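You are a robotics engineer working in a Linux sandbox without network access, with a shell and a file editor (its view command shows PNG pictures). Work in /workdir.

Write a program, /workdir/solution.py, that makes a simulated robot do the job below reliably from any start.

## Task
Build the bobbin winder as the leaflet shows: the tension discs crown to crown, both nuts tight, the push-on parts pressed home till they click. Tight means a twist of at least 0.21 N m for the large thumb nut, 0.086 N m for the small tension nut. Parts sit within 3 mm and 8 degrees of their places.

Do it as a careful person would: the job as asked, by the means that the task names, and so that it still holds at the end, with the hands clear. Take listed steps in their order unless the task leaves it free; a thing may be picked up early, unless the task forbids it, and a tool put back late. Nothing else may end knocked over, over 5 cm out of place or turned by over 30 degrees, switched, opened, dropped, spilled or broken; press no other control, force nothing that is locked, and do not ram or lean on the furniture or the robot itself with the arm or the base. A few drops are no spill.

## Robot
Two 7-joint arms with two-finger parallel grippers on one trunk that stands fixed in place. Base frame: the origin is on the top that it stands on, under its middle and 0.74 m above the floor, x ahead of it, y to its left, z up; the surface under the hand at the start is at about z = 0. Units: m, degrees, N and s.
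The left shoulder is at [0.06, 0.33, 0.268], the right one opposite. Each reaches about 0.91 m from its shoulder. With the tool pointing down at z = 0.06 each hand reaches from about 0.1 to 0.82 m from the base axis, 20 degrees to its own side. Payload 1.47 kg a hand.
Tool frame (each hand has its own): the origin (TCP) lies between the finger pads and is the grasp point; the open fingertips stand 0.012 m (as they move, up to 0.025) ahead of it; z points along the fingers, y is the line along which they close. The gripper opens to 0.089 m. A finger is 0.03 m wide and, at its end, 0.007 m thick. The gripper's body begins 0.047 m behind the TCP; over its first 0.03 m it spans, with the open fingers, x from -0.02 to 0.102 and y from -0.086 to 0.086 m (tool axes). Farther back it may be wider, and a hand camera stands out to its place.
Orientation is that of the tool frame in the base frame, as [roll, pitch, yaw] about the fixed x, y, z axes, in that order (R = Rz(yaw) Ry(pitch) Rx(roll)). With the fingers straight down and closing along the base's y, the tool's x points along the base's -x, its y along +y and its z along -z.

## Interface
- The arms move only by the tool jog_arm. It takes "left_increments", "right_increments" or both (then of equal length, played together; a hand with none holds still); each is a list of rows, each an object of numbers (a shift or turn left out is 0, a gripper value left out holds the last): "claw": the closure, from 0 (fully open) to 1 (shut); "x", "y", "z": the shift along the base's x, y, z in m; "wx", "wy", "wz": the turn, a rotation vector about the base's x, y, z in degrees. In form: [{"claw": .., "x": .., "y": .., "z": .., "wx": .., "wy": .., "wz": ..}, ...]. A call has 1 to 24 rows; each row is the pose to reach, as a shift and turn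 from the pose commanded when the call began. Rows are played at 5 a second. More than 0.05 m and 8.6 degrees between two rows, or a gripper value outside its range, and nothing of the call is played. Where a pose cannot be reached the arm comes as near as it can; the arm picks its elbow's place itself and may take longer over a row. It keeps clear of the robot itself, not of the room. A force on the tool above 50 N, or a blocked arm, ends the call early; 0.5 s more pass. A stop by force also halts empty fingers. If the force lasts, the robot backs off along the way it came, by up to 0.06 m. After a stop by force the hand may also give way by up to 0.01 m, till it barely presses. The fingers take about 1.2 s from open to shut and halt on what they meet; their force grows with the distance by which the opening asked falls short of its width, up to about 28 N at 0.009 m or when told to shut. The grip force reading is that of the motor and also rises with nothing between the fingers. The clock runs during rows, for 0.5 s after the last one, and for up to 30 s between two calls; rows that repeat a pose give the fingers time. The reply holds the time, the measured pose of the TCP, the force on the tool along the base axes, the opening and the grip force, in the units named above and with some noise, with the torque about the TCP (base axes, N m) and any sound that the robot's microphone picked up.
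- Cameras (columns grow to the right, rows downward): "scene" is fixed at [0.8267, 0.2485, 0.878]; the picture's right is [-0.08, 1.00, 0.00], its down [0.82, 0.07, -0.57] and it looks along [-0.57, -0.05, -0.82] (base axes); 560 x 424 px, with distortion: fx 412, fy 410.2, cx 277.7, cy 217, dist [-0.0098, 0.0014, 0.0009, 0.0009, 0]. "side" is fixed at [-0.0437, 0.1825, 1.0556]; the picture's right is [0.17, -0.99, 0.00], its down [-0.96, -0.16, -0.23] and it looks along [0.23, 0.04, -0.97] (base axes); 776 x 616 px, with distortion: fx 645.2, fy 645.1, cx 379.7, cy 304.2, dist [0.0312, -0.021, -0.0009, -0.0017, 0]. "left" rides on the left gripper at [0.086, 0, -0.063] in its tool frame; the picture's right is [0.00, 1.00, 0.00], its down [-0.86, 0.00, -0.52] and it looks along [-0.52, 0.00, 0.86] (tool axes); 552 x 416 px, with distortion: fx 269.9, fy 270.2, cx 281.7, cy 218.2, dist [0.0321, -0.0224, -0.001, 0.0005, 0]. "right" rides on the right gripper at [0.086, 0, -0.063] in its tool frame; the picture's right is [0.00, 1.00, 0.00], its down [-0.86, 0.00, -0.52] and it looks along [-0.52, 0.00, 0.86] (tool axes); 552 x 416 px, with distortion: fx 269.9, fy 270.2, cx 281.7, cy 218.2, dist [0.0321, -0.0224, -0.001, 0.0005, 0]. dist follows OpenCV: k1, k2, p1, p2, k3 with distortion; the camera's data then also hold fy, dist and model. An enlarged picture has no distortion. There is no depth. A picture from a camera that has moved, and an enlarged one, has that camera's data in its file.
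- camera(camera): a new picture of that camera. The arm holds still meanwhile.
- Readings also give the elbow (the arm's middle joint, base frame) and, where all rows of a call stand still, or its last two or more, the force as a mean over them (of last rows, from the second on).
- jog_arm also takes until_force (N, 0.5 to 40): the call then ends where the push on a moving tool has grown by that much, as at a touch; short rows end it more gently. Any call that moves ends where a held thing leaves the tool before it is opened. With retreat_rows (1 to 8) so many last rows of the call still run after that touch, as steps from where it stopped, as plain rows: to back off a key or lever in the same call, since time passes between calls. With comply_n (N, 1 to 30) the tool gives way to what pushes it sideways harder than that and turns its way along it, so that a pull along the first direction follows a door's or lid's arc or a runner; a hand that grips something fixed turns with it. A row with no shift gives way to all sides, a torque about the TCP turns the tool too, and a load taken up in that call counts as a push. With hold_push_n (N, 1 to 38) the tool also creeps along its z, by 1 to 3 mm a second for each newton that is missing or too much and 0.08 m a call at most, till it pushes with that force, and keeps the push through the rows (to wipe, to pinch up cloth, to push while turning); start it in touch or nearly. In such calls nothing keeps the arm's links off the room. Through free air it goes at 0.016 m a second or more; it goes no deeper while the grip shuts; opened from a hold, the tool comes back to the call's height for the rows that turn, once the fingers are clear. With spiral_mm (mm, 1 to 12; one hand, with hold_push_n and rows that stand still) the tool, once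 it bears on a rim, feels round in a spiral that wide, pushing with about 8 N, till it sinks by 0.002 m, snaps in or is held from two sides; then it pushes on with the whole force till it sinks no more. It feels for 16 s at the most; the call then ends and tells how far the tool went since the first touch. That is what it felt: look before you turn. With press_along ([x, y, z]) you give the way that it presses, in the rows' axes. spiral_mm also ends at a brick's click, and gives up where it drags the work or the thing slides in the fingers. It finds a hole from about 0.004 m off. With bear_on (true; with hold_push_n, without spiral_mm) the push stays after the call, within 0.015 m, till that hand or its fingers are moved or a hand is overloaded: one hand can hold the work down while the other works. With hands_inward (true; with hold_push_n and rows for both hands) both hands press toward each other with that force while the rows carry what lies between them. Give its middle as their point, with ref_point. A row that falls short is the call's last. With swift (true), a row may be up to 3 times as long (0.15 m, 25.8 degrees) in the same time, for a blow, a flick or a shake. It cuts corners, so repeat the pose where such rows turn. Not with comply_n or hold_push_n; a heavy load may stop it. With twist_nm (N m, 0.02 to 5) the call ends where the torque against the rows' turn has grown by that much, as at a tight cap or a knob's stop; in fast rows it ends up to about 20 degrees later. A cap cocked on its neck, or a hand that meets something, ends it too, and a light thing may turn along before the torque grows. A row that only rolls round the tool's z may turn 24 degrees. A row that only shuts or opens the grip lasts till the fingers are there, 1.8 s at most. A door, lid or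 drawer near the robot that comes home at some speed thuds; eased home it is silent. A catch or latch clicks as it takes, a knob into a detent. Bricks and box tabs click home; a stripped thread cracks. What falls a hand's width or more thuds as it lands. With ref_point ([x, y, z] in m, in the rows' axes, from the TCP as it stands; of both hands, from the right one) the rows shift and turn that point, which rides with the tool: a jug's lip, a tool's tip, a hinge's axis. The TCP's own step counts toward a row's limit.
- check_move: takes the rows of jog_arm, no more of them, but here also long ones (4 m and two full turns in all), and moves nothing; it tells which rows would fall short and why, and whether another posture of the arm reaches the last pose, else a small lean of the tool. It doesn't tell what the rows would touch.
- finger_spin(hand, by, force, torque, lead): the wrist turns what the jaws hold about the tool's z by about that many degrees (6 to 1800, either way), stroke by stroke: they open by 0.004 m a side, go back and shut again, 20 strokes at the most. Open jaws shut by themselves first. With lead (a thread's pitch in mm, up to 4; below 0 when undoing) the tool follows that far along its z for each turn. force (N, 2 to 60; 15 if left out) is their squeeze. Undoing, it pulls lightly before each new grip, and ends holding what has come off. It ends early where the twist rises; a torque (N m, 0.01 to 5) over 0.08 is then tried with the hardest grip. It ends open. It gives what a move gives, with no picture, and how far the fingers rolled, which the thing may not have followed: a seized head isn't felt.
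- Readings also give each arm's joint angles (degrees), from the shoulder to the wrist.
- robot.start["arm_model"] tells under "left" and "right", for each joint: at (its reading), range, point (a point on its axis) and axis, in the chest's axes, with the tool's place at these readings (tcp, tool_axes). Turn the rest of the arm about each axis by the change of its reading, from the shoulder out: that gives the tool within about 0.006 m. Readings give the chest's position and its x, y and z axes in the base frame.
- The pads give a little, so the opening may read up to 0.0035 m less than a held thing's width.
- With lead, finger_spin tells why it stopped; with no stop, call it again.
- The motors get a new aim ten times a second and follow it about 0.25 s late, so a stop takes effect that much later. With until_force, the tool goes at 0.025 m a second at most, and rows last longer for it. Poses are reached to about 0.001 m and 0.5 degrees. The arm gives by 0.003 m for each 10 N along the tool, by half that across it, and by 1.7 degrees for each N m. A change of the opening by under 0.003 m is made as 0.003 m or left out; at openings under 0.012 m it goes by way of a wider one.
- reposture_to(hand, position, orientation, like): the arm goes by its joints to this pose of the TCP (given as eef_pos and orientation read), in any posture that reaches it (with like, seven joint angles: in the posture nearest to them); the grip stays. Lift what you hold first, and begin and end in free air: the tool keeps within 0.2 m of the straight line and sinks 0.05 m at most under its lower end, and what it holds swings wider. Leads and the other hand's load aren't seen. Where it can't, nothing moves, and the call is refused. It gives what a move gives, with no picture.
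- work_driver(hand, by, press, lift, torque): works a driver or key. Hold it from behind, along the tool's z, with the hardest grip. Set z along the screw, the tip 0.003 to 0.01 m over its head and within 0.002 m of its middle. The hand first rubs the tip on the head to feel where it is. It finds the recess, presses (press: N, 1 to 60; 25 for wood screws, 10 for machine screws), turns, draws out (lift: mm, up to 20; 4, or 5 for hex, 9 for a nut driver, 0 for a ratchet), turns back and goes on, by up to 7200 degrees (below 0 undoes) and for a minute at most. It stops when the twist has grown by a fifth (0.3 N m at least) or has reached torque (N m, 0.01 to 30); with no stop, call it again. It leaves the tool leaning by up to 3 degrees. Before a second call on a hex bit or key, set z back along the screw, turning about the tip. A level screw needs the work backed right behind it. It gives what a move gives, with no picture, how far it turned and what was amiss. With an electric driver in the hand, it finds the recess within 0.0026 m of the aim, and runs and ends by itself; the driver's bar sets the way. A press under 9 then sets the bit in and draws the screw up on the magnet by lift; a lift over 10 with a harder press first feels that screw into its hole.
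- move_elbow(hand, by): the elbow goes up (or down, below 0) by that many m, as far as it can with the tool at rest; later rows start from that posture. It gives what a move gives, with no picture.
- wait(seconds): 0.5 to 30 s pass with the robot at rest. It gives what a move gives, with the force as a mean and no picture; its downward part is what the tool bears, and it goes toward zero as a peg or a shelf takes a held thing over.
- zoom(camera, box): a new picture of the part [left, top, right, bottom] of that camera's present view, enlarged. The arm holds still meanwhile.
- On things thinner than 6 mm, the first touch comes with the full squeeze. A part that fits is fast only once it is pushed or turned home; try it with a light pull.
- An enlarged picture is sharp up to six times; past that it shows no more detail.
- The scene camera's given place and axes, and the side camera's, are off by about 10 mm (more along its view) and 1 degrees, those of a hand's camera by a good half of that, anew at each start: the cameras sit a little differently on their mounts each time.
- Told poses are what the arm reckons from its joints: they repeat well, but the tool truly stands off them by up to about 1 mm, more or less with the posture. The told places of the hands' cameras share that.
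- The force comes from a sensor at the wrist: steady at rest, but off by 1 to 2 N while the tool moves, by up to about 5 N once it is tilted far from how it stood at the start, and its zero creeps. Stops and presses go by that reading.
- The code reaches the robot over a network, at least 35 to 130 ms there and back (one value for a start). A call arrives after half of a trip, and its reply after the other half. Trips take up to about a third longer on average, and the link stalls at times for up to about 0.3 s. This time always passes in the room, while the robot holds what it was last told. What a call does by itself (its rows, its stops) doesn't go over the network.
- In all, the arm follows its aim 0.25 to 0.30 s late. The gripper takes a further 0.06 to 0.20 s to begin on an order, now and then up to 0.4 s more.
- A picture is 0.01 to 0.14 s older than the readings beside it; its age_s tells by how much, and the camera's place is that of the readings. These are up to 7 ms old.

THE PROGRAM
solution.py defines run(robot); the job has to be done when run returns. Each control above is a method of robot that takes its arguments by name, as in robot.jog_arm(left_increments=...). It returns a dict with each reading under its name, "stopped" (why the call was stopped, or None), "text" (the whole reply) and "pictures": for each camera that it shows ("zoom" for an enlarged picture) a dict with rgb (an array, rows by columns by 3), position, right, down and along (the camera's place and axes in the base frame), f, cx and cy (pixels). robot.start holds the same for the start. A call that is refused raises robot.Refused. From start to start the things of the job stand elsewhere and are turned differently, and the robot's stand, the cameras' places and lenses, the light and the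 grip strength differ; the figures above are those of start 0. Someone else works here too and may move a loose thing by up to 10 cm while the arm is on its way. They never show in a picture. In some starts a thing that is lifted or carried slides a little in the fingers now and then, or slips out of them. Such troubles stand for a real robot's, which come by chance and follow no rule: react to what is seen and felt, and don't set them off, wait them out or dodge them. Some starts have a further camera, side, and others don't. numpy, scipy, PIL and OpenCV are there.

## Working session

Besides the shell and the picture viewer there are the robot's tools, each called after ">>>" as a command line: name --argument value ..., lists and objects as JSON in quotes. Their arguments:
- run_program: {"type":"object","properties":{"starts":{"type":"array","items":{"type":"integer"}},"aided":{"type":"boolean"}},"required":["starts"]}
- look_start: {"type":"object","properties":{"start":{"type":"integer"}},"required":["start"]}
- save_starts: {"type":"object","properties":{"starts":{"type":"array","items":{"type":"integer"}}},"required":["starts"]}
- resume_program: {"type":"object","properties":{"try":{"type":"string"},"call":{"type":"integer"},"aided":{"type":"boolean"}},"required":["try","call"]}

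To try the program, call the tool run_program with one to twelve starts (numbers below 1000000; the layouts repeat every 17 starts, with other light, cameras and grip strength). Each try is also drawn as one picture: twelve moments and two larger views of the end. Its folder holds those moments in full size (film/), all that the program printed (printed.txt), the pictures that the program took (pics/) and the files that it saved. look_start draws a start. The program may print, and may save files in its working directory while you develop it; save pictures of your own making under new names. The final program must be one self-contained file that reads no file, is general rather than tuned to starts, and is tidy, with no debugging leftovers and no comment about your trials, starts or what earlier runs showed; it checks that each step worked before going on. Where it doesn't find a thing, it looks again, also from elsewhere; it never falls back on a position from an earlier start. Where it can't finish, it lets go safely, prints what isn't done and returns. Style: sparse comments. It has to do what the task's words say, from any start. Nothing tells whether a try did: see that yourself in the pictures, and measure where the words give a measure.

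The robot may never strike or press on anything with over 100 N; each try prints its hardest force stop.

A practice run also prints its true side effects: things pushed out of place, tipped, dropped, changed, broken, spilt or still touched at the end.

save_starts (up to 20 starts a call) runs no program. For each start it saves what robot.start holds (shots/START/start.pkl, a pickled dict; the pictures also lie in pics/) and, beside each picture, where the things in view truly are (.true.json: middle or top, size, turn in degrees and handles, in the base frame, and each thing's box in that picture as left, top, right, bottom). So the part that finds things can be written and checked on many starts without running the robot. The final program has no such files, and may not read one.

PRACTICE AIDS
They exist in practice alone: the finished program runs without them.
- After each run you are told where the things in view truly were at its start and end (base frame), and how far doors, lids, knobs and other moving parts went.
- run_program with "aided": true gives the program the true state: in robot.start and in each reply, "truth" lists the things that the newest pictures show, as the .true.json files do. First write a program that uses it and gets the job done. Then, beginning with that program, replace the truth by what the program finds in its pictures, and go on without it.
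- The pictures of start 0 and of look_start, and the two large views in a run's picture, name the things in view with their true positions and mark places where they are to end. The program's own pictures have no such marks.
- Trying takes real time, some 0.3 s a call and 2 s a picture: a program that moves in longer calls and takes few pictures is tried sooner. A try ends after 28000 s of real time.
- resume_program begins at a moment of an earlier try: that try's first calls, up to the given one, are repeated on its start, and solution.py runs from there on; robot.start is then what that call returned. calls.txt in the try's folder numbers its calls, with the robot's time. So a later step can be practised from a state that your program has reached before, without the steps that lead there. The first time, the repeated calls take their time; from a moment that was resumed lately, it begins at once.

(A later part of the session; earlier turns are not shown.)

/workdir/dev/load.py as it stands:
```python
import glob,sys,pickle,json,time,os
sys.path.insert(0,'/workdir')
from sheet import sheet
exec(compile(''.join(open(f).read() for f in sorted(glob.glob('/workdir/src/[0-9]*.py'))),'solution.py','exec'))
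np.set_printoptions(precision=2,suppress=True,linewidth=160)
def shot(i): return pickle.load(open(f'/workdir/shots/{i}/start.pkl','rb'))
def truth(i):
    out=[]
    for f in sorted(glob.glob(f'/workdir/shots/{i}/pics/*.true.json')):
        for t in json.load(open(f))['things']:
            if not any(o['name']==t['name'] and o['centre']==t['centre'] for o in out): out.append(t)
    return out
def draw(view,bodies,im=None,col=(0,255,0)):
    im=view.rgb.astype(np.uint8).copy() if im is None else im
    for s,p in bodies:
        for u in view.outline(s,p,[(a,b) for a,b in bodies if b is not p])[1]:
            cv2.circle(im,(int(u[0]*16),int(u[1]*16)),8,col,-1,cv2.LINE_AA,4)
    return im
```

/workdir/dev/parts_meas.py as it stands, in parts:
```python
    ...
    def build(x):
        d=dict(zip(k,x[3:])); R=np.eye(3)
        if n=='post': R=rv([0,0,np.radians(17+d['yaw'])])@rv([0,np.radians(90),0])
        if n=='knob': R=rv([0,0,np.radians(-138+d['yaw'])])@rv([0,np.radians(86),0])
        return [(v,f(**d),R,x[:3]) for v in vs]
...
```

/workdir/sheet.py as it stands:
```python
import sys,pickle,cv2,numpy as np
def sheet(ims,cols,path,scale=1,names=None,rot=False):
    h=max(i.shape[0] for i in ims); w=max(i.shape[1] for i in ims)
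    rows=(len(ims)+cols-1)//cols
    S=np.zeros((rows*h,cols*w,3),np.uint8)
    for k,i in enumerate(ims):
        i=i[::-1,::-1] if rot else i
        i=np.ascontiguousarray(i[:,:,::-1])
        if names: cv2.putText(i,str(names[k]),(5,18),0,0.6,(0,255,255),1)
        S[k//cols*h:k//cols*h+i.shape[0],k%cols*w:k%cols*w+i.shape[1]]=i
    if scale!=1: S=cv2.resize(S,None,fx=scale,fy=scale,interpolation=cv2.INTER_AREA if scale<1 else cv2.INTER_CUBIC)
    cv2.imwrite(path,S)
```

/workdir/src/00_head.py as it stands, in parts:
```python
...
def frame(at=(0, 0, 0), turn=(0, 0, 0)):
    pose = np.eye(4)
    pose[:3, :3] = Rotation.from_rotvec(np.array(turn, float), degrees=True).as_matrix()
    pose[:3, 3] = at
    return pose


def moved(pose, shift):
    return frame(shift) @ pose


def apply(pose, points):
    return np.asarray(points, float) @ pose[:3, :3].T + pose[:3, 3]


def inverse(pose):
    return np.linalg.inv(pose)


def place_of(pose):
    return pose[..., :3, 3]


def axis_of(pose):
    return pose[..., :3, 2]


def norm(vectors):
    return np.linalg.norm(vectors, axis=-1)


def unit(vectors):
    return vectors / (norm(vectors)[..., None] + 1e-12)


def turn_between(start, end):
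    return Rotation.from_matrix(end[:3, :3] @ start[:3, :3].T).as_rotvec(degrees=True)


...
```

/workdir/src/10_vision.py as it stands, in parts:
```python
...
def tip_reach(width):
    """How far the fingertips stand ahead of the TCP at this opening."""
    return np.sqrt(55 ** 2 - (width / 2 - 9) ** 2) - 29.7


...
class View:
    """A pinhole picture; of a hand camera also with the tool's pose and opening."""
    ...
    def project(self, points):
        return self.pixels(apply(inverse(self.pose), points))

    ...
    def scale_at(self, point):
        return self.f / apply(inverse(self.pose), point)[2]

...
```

View /workdir/v/a.png

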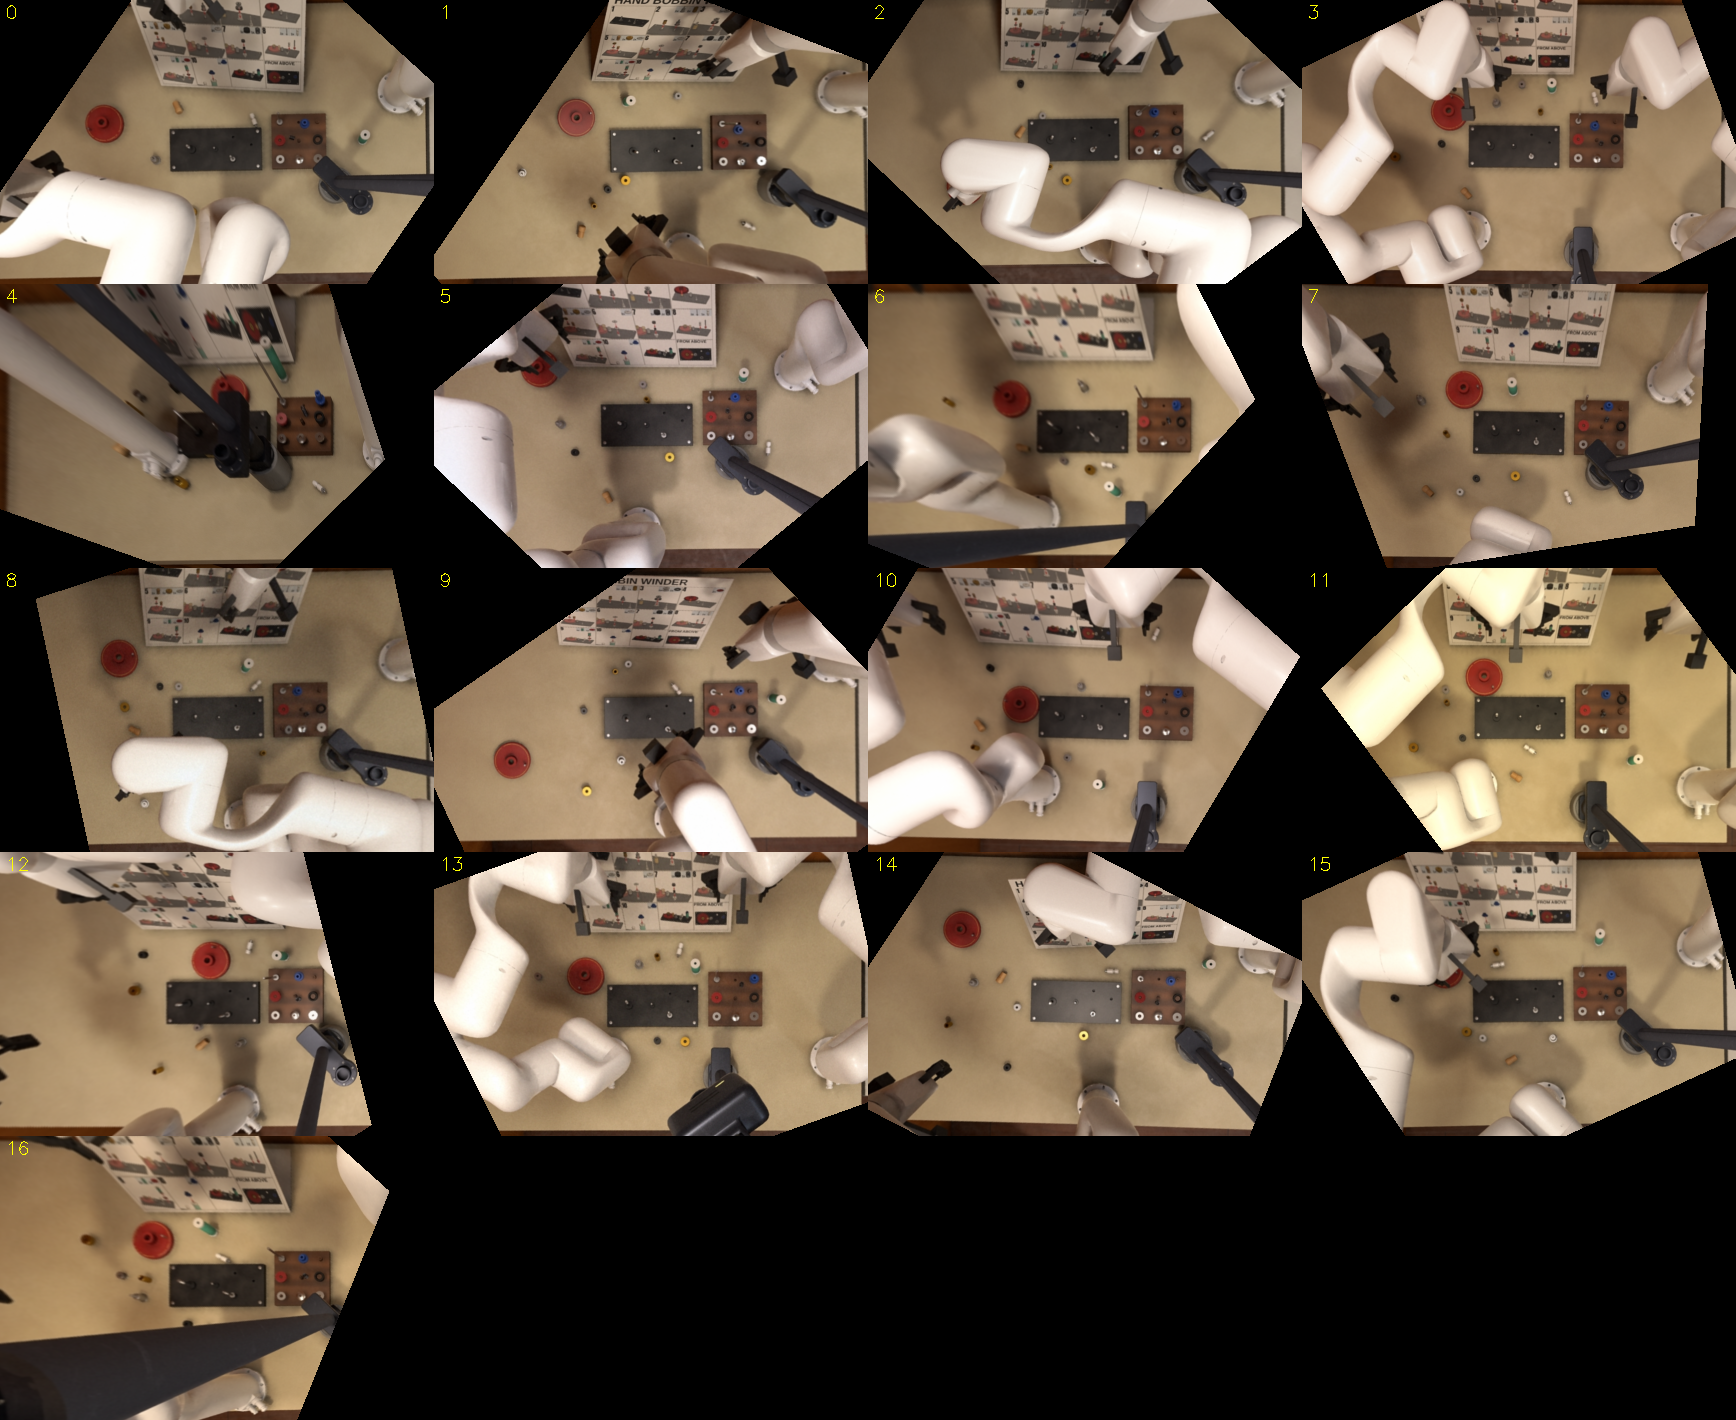

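```bash
cd /workdir
cat > src/20_arm.py <<'E'


# ---------------------------------------------------------------- moving

Block = namedtuple('Block', 'pose half rounding')
Option = namedtuple('Option', 'cost hand index pose hover joints low_joints')
FULL_OPENING = 89
NOTHING = np.zeros((0, 4))

# Spheres round the links of the right arm as it stands straight up: link, x, y, z from its foot, radius.
ARM_SPHERES = np.array([
    [0, 0, 0, 60, 50], [0, 0, 0, 120, 48], [1, 0, 0, 180, 48], [1, 0, 0, 225, 48], [1, 0, 0, 268, 52],
    [2, 0, 62, 268, 50], [2, 0, 62, 320, 48], [2, 0, 45, 370, 48], [2, 0, 15, 415, 48], [2, 0, 0, 455, 46],
    [3, 5, 0, 500, 46], [3, 52, 5, 561, 48], [4, 52, -55, 561, 44], [4, 35, -55, 610, 42],
    [4, 10, -30, 660, 44], [4, -25, 0, 700, 42], [5, -25, 0, 750, 40], [5, -25, 25, 800, 40],
    [5, -25, 50, 850, 36], [5, -25, 52, 904, 38], [6, -25, 0, 904, 42], [6, -65, 0, 910, 42],
    [6, -101, 0, 915, 45], [6, -101, 0, 960, 42]], float)
ARM_LINK = ARM_SPHERES[:, 0].astype(int)


def cylinder(foot, radius, height):
    return Block(foot @ frame(height / 2 * Z), (0, 0, height / 2), radius)


def box(base, low, high):
    low, high = np.array(low, float), np.array(high, float)
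    return Block(base @ frame((low + high) / 2), (high - low) / 2, 0)


MAST = [cylinder(frame(), 50, 45), cylinder(frame(), 38, 92), box(frame(), (-120, -25, 88), (72, 25, 108)),
        cylinder(frame((0, 0, 100), -16.7 * Y), 21, 800), box(frame(), (-330, -110, 820), (-100, 110, 1000))]


def distances(blocks, spheres):
    """The gap from each sphere (x, y, z, radius) to the nearest of the blocks."""
    gaps = np.full(spheres.shape[:-1], 1e3)
    for pose, half, rounding in blocks:
        local = abs((spheres[..., :3] - place_of(pose)) @ pose[:3, :3]) - half
        x, y, z = np.moveaxis(local, -1, 0)
        across = np.hypot(np.maximum(x, 0), np.maximum(y, 0)) + np.minimum(np.maximum(x, y), 0) - rounding
        outside = np.hypot(np.maximum(across, 0), np.maximum(z, 0))
        gaps = np.minimum(gaps, outside + np.minimum(np.maximum(across, z), 0))
    return gaps - spheres[..., 3]


def carried(poses, spheres):
    centres = np.einsum('nij,kj->nki', poses[:, :3, :3], spheres[:, :3]) + place_of(poses)[:, None]
    return np.concatenate([centres, np.broadcast_to(spheres[:, 3:], (*centres.shape[:2], 1))], -1)


def sphere_gap(a, b):
    gaps = norm(a[:, :, None, :3] - b[:, None, :, :3]) - a[:, :, None, 3] - b[:, None, :, 3]
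    return gaps.min((1, 2))


def finger_spheres(width):
    tip, y = tip_reach(width), width / 2
    half = [(x, y + 3.5, tip - back, 3.5) for x in (-11.5, -4, 4, 11.5) for back in (3.5, 12)]
    half += [(x, y + 6, tip - back, 6) for x in (-9.5, 0, 9.5) for back in (23, 35)]
    return np.vstack([half, np.array(half) * [1, -1, 1, 1]])


def palm_spheres(width):
    tip, y = tip_reach(width), width / 2
    half = [(0, y + 10, tip - 43, 12), (0, y + 25, tip - 53, 12), (0, y + 38, tip - 65, 13), (0, 31, -59, 24),
            (14, 43, -46, 10), (-14, 43, -46, 10), (14, 16, -46, 10), (-14, 16, -46, 10), (0, 24, -90, 32),
            (0, 16, -122, 40)]
    middle = [(0, 0, -59, 24), (0, 0, -160, 44), (-42, 0, -88, 22), (-42, 0, -106, 22), (92, 0, -72, 27),
              (70, 0, -96, 11), (52, 0, -110, 11)]
    return np.vstack([half, np.array(half) * [1, -1, 1, 1], middle])


def downward(yaw, tilt=0):
    """Fingers down with the camera toward yaw; a positive tilt lowers the camera."""
    return frame(turn=yaw * Z) @ frame(turn=tilt * Y) @ frame(turn=180 * X)


class Hand:
    """One arm: its kinematics, its latest readings and what is known of its camera."""

    def __init__(self, start, side):
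        model = start['arm_model'][side]
        chest = 1000 * np.array(start['chest position'])
        self.side, self.limits = side, np.radians(model['range']) + [0.07, -0.07]
        self.points, self.axes = 1000 * np.array(model['point']) + chest, unit(np.array(model['axis'], float))
        tool = frame(1000 * np.array(model['tcp']) + chest)
        tool[:3, :3] = Rotation.from_matrix(np.array(model['tool_axes']).T).as_matrix()
        upright = self.links(-np.radians([model['at']]))[0]
        self.tool = upright[7] @ tool
        self.points = np.array([apply(link, point) for link, point in zip(upright, self.points)])
        self.axes = np.array([link[:3, :3] @ axis for link, axis in zip(upright, self.axes)])
        self.foot, self.sense = self.points[0] * [1, 1, 0], np.sign(self.axes[0, 2])
        self.shape = np.c_[ARM_SPHERES[:, 1:4] * [1, self.sense, 1] + self.foot, ARM_SPHERES[:, 4]]
        self.mount, self.plate, self.load = np.eye(4), None, NOTHING
        self.read(start)

    def read(self, reply):
        if self.side + '_eef_pos' in reply:
            self.pose = frame(1000 * np.array(reply[self.side + '_eef_pos']))
            self.pose[:3, :3] = Rotation.from_euler('xyz', reply[self.side + '_orientation'], True).as_matrix()
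            self.joints = np.radians(reply[self.side + '_joint angles'])
            self.width = 1000 * reply[self.side + '_width']
            self.force = np.array(reply[self.side + '_contact_force'])
            self.torque = np.array(reply[self.side + '_ft_torque'])

    def links(self, joints):
        links = np.tile(np.eye(4), (len(joints), 8, 1, 1))
        for j in range(7):
            cross, step = np.cross(np.eye(3), self.axes[j]), links[:, j + 1]
            angle = joints[:, j, None, None]
            step[:, :3, :3] += np.sin(angle) * cross + (1 - np.cos(angle)) * (cross @ cross)
            step[:, :3, 3] = self.points[j] - step[:, :3, :3] @ self.points[j]
            links[:, j + 1] = links[:, j] @ step
        return links

    def tools(self, joints):
        return self.links(joints)[:, 7] @ self.tool

    def spheres(self, joints):
        links = self.links(joints)[:, ARM_LINK]
        centres = np.einsum('nkij,kj->nki', links[..., :3, :3], self.shape[:, :3]) + place_of(links)
        return np.concatenate([centres, np.broadcast_to(self.shape[:, 3:], (*centres.shape[:2], 1))], -1)

    def solve(self, poses, joints, swivel=None, rounds=30):
        """Joint angles for the poses, from a first guess, and which of them got there."""
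        joints = np.array(joints, float)
        for count in range(rounds):
            links = self.links(joints)
            tools = links[:, 7] @ self.tool
            turn = Rotation.from_matrix(poses[:, :3, :3] @ tools[:, :3, :3].transpose(0, 2, 1)).as_rotvec()
            error = np.c_[place_of(poses - tools) / 300, turn]
            axes = np.einsum('njab,jb->nja', links[:, :7, :3, :3], self.axes)
            points = np.einsum('njab,jb->nja', links[:, :7, :3, :3], self.points) + place_of(links[:, :7])
            slopes = np.concatenate([np.cross(axes, place_of(tools)[:, None] - points) / 300, axes], 2)
            step = np.zeros_like(joints)
            if swivel is not None and count < rounds - 6:
                step[:, 2] = 0.7 * (swivel - joints[:, 2])
            rest = error - np.einsum('nj,njk->nk', step, slopes)
            step += (slopes @ np.linalg.solve(slopes.transpose(0, 2, 1) @ slopes + 1e-3 * np.eye(6), rest[..., None]))[..., 0]
            joints += step * np.minimum(1, 0.5 / (abs(step).max(1, keepdims=True) + 1e-9))
            joints[:, :6] = np.clip(joints[:, :6], *self.limits[:6].T)
            joints[:, 6] = (joints[:, 6] + np.pi) % (2 * np.pi) - np.pi
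        return joints, (norm(error) < 3e-3) & (abs(joints[:, 6]) < self.limits[6, 1])

    def postures(self, poses, swivel):
        wrist = place_of(poses) - 240 * axis_of(poses) - self.foot
        guess = np.tile([0, -0.2, 0, 1.9, 0, 1.4, 0], (len(poses), 1))
        guess[:, 0] = self.sense * np.arctan2(wrist[:, 1], wrist[:, 0]) - 0.8 * swivel
        guess[:, 2] = swivel
        tools = self.tools(guess)
        guess[:, 6] = np.sign(self.axes[6] @ axis_of(self.tool)) * np.arctan2(
            (poses[:, :3, 0] * tools[:, :3, 1]).sum(1), (poses[:, :3, 0] * tools[:, :3, 0]).sum(1))
        return self.solve(poses, guess, swivel)


class Rig:
    """The robot's controls, with moves planned round the things that are known."""

    def __init__(self, robot):
        self.robot, self.clicks = robot, 0
        self.hands = [Hand(robot.start, side) for side in ('left', 'right')]
        self.things = {'bench': [box(frame(), (-2000, -2000, -200), (2000, 2000, 0))], 'mast': MAST,
                       'feet': [block for hand in self.hands for block in (
                           cylinder(frame(hand.foot), 64, 12), box(frame(hand.foot), (-110, -30, 0), (0, 30, 55)))]}
        self.random = np.random.default_rng(0)

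    def other(self, hand):
        return self.hands[hand is self.hands[0]]

    def call(self, control, **arguments):
        reply = getattr(self.robot, control)(**arguments)
        for hand in self.hands:
            hand.read(reply)
        return reply

    def blocks(self, skip=()):
        return [block for name, blocks in self.things.items() if name not in skip for block in blocks]

    def hand_room(self, poses, width, load=NOTHING, near=(), held=()):
        """The room round a hand; its fingers may touch the things in near, and all of it those in held."""
        fine = carried(poses, np.vstack([finger_spheres(width), load]))
        return np.minimum(distances(self.blocks((*near, *held)), fine).min(1),
                          distances(self.blocks(held), carried(poses, palm_spheres(width))).min(1))

    def arm_room(self, hand, joints, width, other_joints=None):
        """The room between an arm and the things, and between it and the robot itself."""
        links, other = hand.spheres(joints), self.other(hand)
        palm = carried(hand.tools(joints), np.vstack([palm_spheres(width), finger_spheres(width)[::7], hand.load]))
        outer = np.concatenate([links[:, ARM_LINK >= 5], palm], 1)
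        moving = np.concatenate([links[:, ARM_LINK >= 2], palm], 1)
        rest = other.spheres(other.joints[None])[:, ARM_LINK < 2] if other_joints is None else self.body(other, other_joints)
        things = distances(self.blocks(('feet',)), links[:, ARM_LINK >= 2]).min(1) - 10
        return things, np.minimum(sphere_gap(outer, links[:, ARM_LINK <= 2]), sphere_gap(moving, rest))

    def body(self, hand, joints):
        joints = np.atleast_2d(joints)
        hand_shape = np.vstack([palm_spheres(FULL_OPENING), finger_spheres(FULL_OPENING)[::7]])
        return np.concatenate([hand.spheres(joints), carried(hand.tools(joints), hand_shape)], 1)

    def options(self, hand, poses, width, rise=0, costs=0, load=NOTHING, near=(), held=()):
        """The poses that a hand can take, coming straight down from rise above them; the best first."""
        poses = np.array(poses).reshape(-1, 4, 4)
        costs = np.broadcast_to(costs, len(poses))
        levels = np.linspace(0, rise, 1 + int(np.ceil(rise / 15)))
        room = np.min([self.hand_room(moved(poses, z * Z), width, load, near, held) for z in levels], 0)
        index, found = np.flatnonzero((room > 0.5) & (norm(place_of(poses) - hand.foot) < 900)), []
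        for swivel in (0, -0.7, 0.7) if len(index) else ():
            hovers = moved(poses[index], rise * Z)
            high, reached = hand.postures(hovers, swivel)
            low, reached_low = hand.solve(poses[index], high, rounds=8)
            gaps = np.min([*self.arm_room(hand, high, width), *self.arm_room(hand, low, width)], 0)
            strain = np.maximum(abs(low - hand.limits.mean(1)) - np.diff(hand.limits).T / 2 + 0.3, 0).sum(1)
            cost = (costs[index] + 4 * np.exp(-room[index] / 4) + 4 * np.exp(-np.maximum(gaps, -20) / 15) + 4 * strain
                    + 0.3 * abs(high - hand.joints).max(1) + 0.4 * abs(swivel))
            good = reached & reached_low & (gaps > -8) & (abs(high - low).max(1) < 1)
            found += [Option(cost[k], hand, index[k], poses[index[k]], hovers[k], high[k], low[k])
                      for k in np.flatnonzero(good)]
        return sorted(found, key=lambda option: option.cost)

    def sweep(self, a, b):
        travel = abs(b - a) @ [600, 600, 450, 450, 250, 250, 110]
        return np.linspace(a, b, int(travel / 18) + 2)

    def route(self, hand, goal):
        """Postures that lead to the goal, as low as the things between allow."""
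        def room(joints):
            things, robot = self.arm_room(hand, joints, hand.width, self.other(hand).joints)
            return np.c_[self.hand_room(hand.tools(joints), hand.width, hand.load), things, robot]

        def free(*stops):
            return all((room(self.sweep(a, b)) >= need).all() for a, b in zip(stops, stops[1:]))

        ends = np.array([hand.joints, goal])
        need = np.minimum(room(ends).min(0) - 1.5, [12, 10, 15])
        if free(*ends):
            return [goal]
        poses, lifted = hand.tools(ends), []
        for lift in (25, 55, 90, 140, 220):
            raised = poses.copy()
            raised[:, 2, 3] = np.maximum(poses[:, 2, 3], poses[:, 2, 3].min() + lift)
            stops, reached = hand.solve(raised, ends, rounds=12)
            stops = np.where(reached[:, None], stops, ends)
            if free(ends[0], stops[0]) and free(stops[1], goal):
                lifted.append(stops)
                if free(*stops):
                    return [*stops, goal]
        for count in range(120):
            first, last = lifted[count % len(lifted)] if lifted else ends
            share = np.clip(self.random.normal(0.5, [0.2] * 6 + [0.6]), 0, 1)
            via = first + share * (last - first) + self.random.normal(0, 0.1 + count / 300, 7)
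            via = np.clip(via, *hand.limits.T)
            if (room(via[None]) >= need).all() and free(first, via, last):
                return [first, via, last, goal]
        return None

    def travel(self, hand, goal, pose=None):
        """Takes the arm to a posture through free air; tells whether it got there."""
        stops = self.route(hand, goal)
        for joints in stops or ():
            if joints is not goal and abs(joints - hand.joints).max() < 0.02:
                continue
            target = pose if joints is goal and pose is not None else hand.tools(joints[None])[0]
            try:
                reply = self.call('reposture_to', hand=hand.side, position=(place_of(target) / 1000).tolist(),
                                  orientation=Rotation.from_matrix(target[:3, :3]).as_euler('xyz', True).tolist(),
                                  like=np.degrees(joints).tolist())
            except self.robot.Refused:
                return False
            self.check_hold(hand)
            if reply['stopped'] or norm(place_of(hand.pose - target)) > 10:
                return False
        return stops is not None

    def check_hold(self, hand):
        pass

    def make_room(self, hand, postures):
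        """Parks the other arm where it is out of the way of these postures."""
        other, busy = self.other(hand), self.body(hand, postures).reshape(1, -1, 4)
        now = sphere_gap(self.body(other, other.joints)[:, 5:], busy)[0]
        if now > 60:
            return
        poses = [moved(downward(yaw + turn), other.foot + frame(turn=yaw * Z)[:3, :3] @ (reach, 0, 420))
                 for yaw in range(-150, 151, 15) for reach in (230, 330) for turn in (0, 180)]
        options = self.options(other, poses, other.width)
        gaps = np.array([sphere_gap(self.body(other, option.joints)[:, 5:], busy)[0] for option in options])
        costs = [option.cost + 12 * np.exp(-gap / 80) for option, gap in zip(options, gaps)]
        for k in np.argsort(costs)[:6]:
            if gaps[k] < now + 8 or self.travel(other, options[k].joints):
                return

    def reach(self, options, tries=8):
        """Goes to the hover of the first option that works out, and returns that option."""
        for option in options[:tries]:
            hand = option.hand
            self.make_room(hand, np.vstack([np.linspace(hand.joints, option.joints, 6), option.low_joints]))
            if self.travel(hand, option.joints, option.hover) and self.can_jog(hand, option.pose):
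                return option
        return None

    def rows(self, hand, target, width=None, step=40):
        shift, turn = place_of(target - hand.pose), turn_between(hand.pose, target)
        count = int(np.clip(np.ceil(max(norm(shift) / step, norm(turn) / 8)), 1, 22))
        claw = {} if width is None else {'claw': float(np.clip(1 - width / FULL_OPENING, 0, 1))}
        return [dict(zip(('x', 'y', 'z', 'wx', 'wy', 'wz'), (np.r_[shift / 1000, turn] * k / count).tolist()), **claw)
                for k in range(1, count + 1)]

    def can_jog(self, hand, target):
        if norm(place_of(target - hand.pose)) < 3:
            return True
        reply = self.robot.check_move(**{hand.side + '_increments': self.rows(hand, target)})
        return 'fall short' not in reply['text']

    def jog(self, hand, target, width=None, step=40, dwell=0, **manner):
        rows = self.rows(hand, target, width, step)
        reply = self.call('jog_arm', **{hand.side + '_increments': (rows + rows[-1:] * dwell)[:24]}, **manner)
        self.check_hold(hand)
        return reply

    def settle(self, hand, target, width=None):
        for _ in range(3):
            self.jog(hand, target, width, dwell=1)
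            if norm(place_of(target - hand.pose)) < 0.2 and norm(turn_between(hand.pose, target)) < 0.3:
                break

    def set_jaws(self, hand, width):
        self.jog(hand, hand.pose, width, dwell=1)

    def zoom(self, hand, point, span):
        """A picture, about span mm high, of a point as the hand's camera sees it now."""
        picture = self.robot.start['pictures'][hand.side]
        size = np.array(np.shape(picture['rgb'])[1::-1])
        local = apply(inverse(hand.pose @ self.camera(hand)), point)
        depth = max(local[2], 20)
        half = size / 2 * np.clip(span * picture['f'] / depth / size[1], 1 / 6, 0.99)
        middle = np.clip(local[:2] / depth * picture['f'] + (picture['cx'], picture['cy']), half + 1, size - half - 1)
        reply = self.call('zoom', camera=hand.side, box=np.r_[middle - half, middle + half].round().astype(int).tolist())
        return View(reply['pictures']['zoom'], hand.mount, hand.pose, hand.width)

    def camera(self, hand):
        nominal = frame(CAMERA_AT)
        nominal[:3, :3] = CAMERA_AXES
        return nominal @ hand.mount

    def in_sight(self, eyes, point, skip=()):
        """The least gap between the lines of sight to a point and the things in the way."""
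        rays = np.atleast_2d(eyes) - point
        line = point + rays[:, None] * np.linspace(0.1, 0.8, 22)[:, None]
        line = np.concatenate([line, np.zeros((*line.shape[:2], 1))], -1)
        columns = [cylinder(frame(hand.foot), 52, 320) for hand in self.hands]
        return distances(self.blocks(('bench', 'plate', 'board', *skip)) + columns, line).min(1)
E
cat > dev/t_arm.py <<'E'
from load import *
class R: pass
ims=[]
for i,c in ((3,'scene'),(12,'scene'),(4,'scene'),(13,'side'),(5,'side'),(0,'side')):
    r=R(); r.start=s=shot(i); rig=Rig(r); v=View(s['pictures'][c]); im=v.rgb.astype(np.uint8).copy()
    for h in rig.hands:
        print(place_of(h.tools(h.joints[None])[0]-h.pose))
        t=time.time(); q,ok=h.postures(h.pose[None],0); print(np.degrees(q),ok,np.degrees(h.joints),time.time()-t)
        for k,sp in enumerate(rig.body(h,h.joints)[0]):
            sc=v.scale_at(sp[:3])
            if 0<sc<5: cv2.circle(im,tuple(int(t) for t in v.project(sp[:3])),int(sp[3]*sc),(0,200,0),1)
    ims.append(cv2.resize(im,(560,430)))
sheet(ims,3,'/workdir/v/a.png')
t=time.time(); h=rig.hands[0]
o=rig.options(h,[moved(downward(y),(300,150,50)) for y in range(0,360,15)],30,55); print(len(o),time.time()-t,[(round(k.cost,2),k.index) for k in o[:5]],np.degrees(o[0].joints))
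t=time.time(); print(rig.route(h,o[0].joints),time.time()-t)
E
cd dev && python3 t_arm.py
```

```text
[ 0.27  0.04 -0.49]
[[  12.29  -28.57   -0.    125.49    0.02   83.18 -167.61]] [ True] [  66.5  -39.4  -37.5  124.3  -22.7   89.  -143.6] 0.009514331817626953
[ 0.03 -0.61 -0.33]
[[  37.54  -13.91   -0.    120.15    0.     73.76 -142.45]] [ True] [  43.9  -14.    -5.7  120.2   -1.5   73.8 -141.3] 0.00906229019165039
[-0.25  0.12 -0.49]
[[ -9.81 -16.58  -0.   128.73   0.13  67.77 170.14]] [ True] [-59.4 -23.6  43.2 128.2  17.   70.3 155.4] 0.009111404418945312
[-0.23  1.22 -0.11]
[[  31.93   12.74   -0.     94.43   -0.     72.83 -147.97]] [ True] [   4.9   14.7   31.1   94.2   -7.8   73.3 -142.6] 0.008881568908691406
[-0.17 -0.01 -0.37]
[[ -1.02 -23.93  -0.   131.84  -0.    72.19 178.89]] [False] [-57.3 -36.2  44.4 130.6  24.9  78.3 155.5] 0.008301734924316406
[ 0.15 -0.25  0.1 ]
[[  38.78    7.67   -0.     89.5     0.02   82.68 -141.11]] [ True] [  28.4    7.8   11.4   89.5   -1.6   82.7 -139.9] 0.008959293365478516
[-0.21 -0.13 -0.38]
[[   7.12  -34.9     0.    132.45    0.     82.45 -172.68]] [False] [  36.2  -38.   -20.6  132.1  -12.6   84.3 -158.9] 0.008472681045532227
[ 0.51 -0.61 -0.16]
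[[  41.66   -7.39   -0.    111.99   -0.     75.4  -138.44]] [ True] [  37.5   -7.4    3.8  112.     0.5   75.4 -138.8] 0.00905919075012207
[-0.13  0.31 -0.39]
[[  28.21   -7.55   -0.    116.6     0.05   71.04 -151.8 ]] [ True] [  41.9   -7.8  -12.9  116.7   -1.8   71.  -150.3] 0.009256839752197266
[-0.47  0.3   0.16]
[[  20.01  -19.09    0.    123.29   -0.01   75.79 -159.99]] [ True] [  65.5  -25.1  -37.3  122.8  -15.2   78.1 -145.9] 0.009239912033081055
[-0.16  0.11  0.15]
[[-22.01 -25.45  -0.   121.    -0.01  84.46 157.98]] [ True] [-47.1 -27.3  18.9 120.8   8.6  85.3 149.1] 0.00928807258605957
[ 0.18  0.32 -0.42]
[[  38.18    6.36    0.     96.7    -0.06   76.85 -141.71]] [ True] [  28.     6.6   10.9   96.6   -1.3   76.9 -140.9] 0.009264945983886719
66 0.0665748119354248 [(np.float64(0.7), np.int64(2)), (np.float64(0.7), np.int64(3)), (np.float64(0.7), np.int64(4)), (np.float64(0.7), np.int64(5)), (np.float64(0.7), np.int64(6))] [ 36.9  -21.59  -0.   160.65  -0.01  40.94  66.89]
[array([ 0.64, -0.38, -0.  ,  2.8 , -0.  ,  0.71,  1.17])] 0.020748615264892578
```

View /workdir/v/a.png

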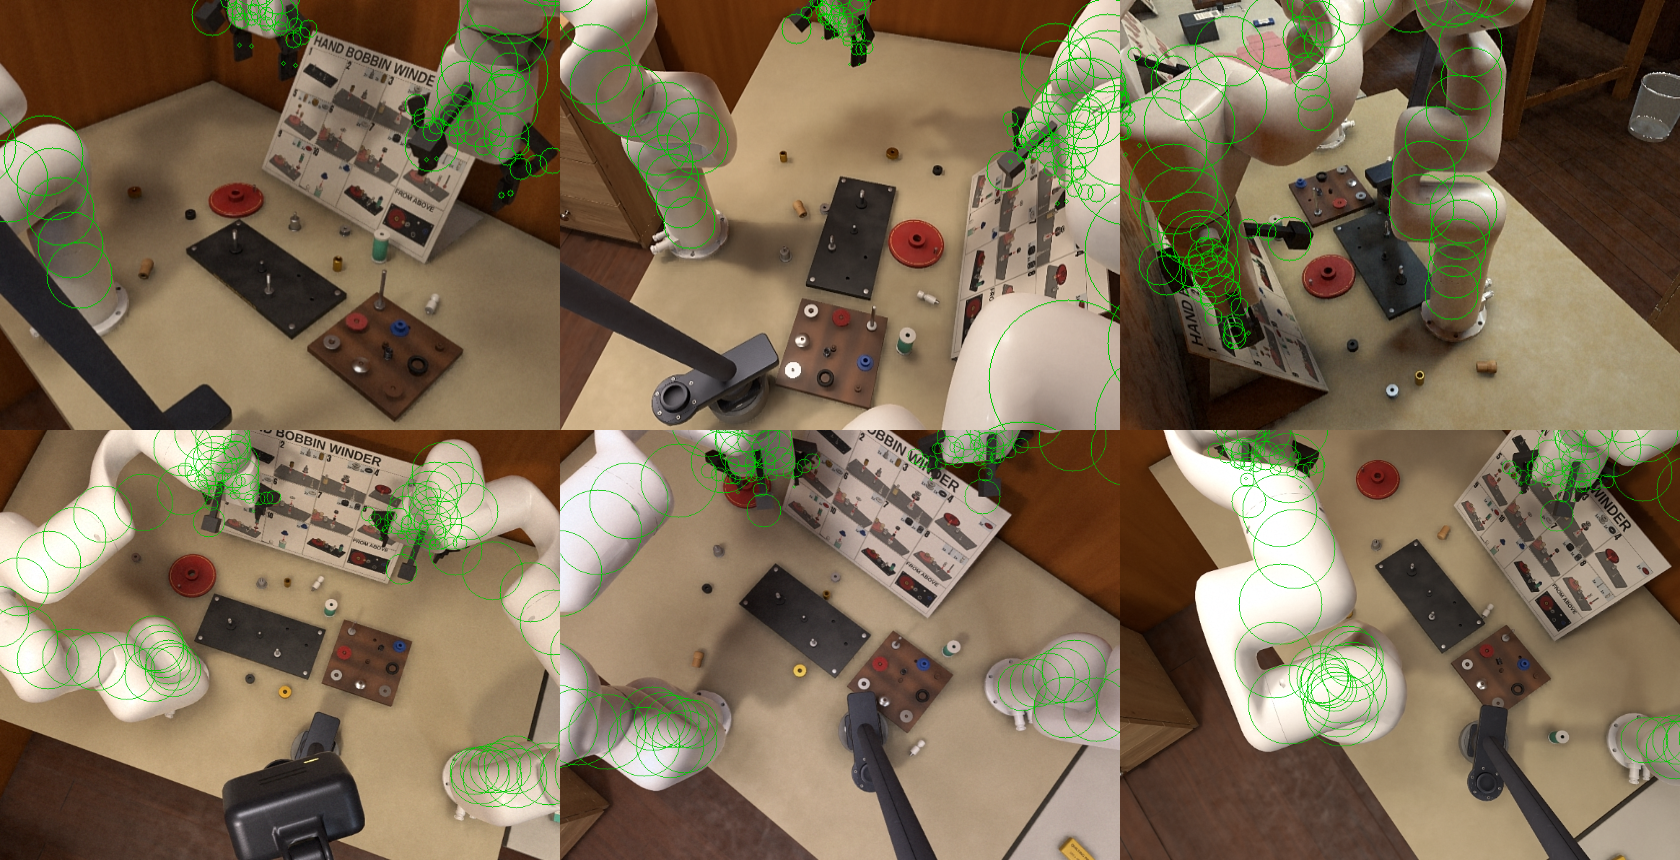

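```bash
cd /workdir/dev && cat > t_arm2.py <<'E'
from load import *
class R: pass
ims=[]
cols=[(128,128,128),(255,0,0),(0,200,0),(0,0,255),(255,0,255),(0,200,200),(255,160,0)]
for i,c in ((0,'side'),(2,'side'),(13,'side'),(4,'scene'),(0,'scene'),(10,'side')):
    r=R(); r.start=s=shot(i); rig=Rig(r); v=View(s['pictures'][c]); im=v.rgb.astype(np.uint8).copy()
    for h in rig.hands:
        for k,sp in enumerate(h.spheres(h.joints[None])[0]):
            sc=v.scale_at(sp[:3])
            if 0<sc<5: cv2.circle(im,tuple(int(t) for t in v.project(sp[:3])),int(sp[3]*sc),cols[ARM_LINK[k]],1)
    ims.append(cv2.resize(im,(640,500)))
sheet(ims,3,'/workdir/v/a.png')
E
python3 t_arm2.py
```

```text
(no output)
```

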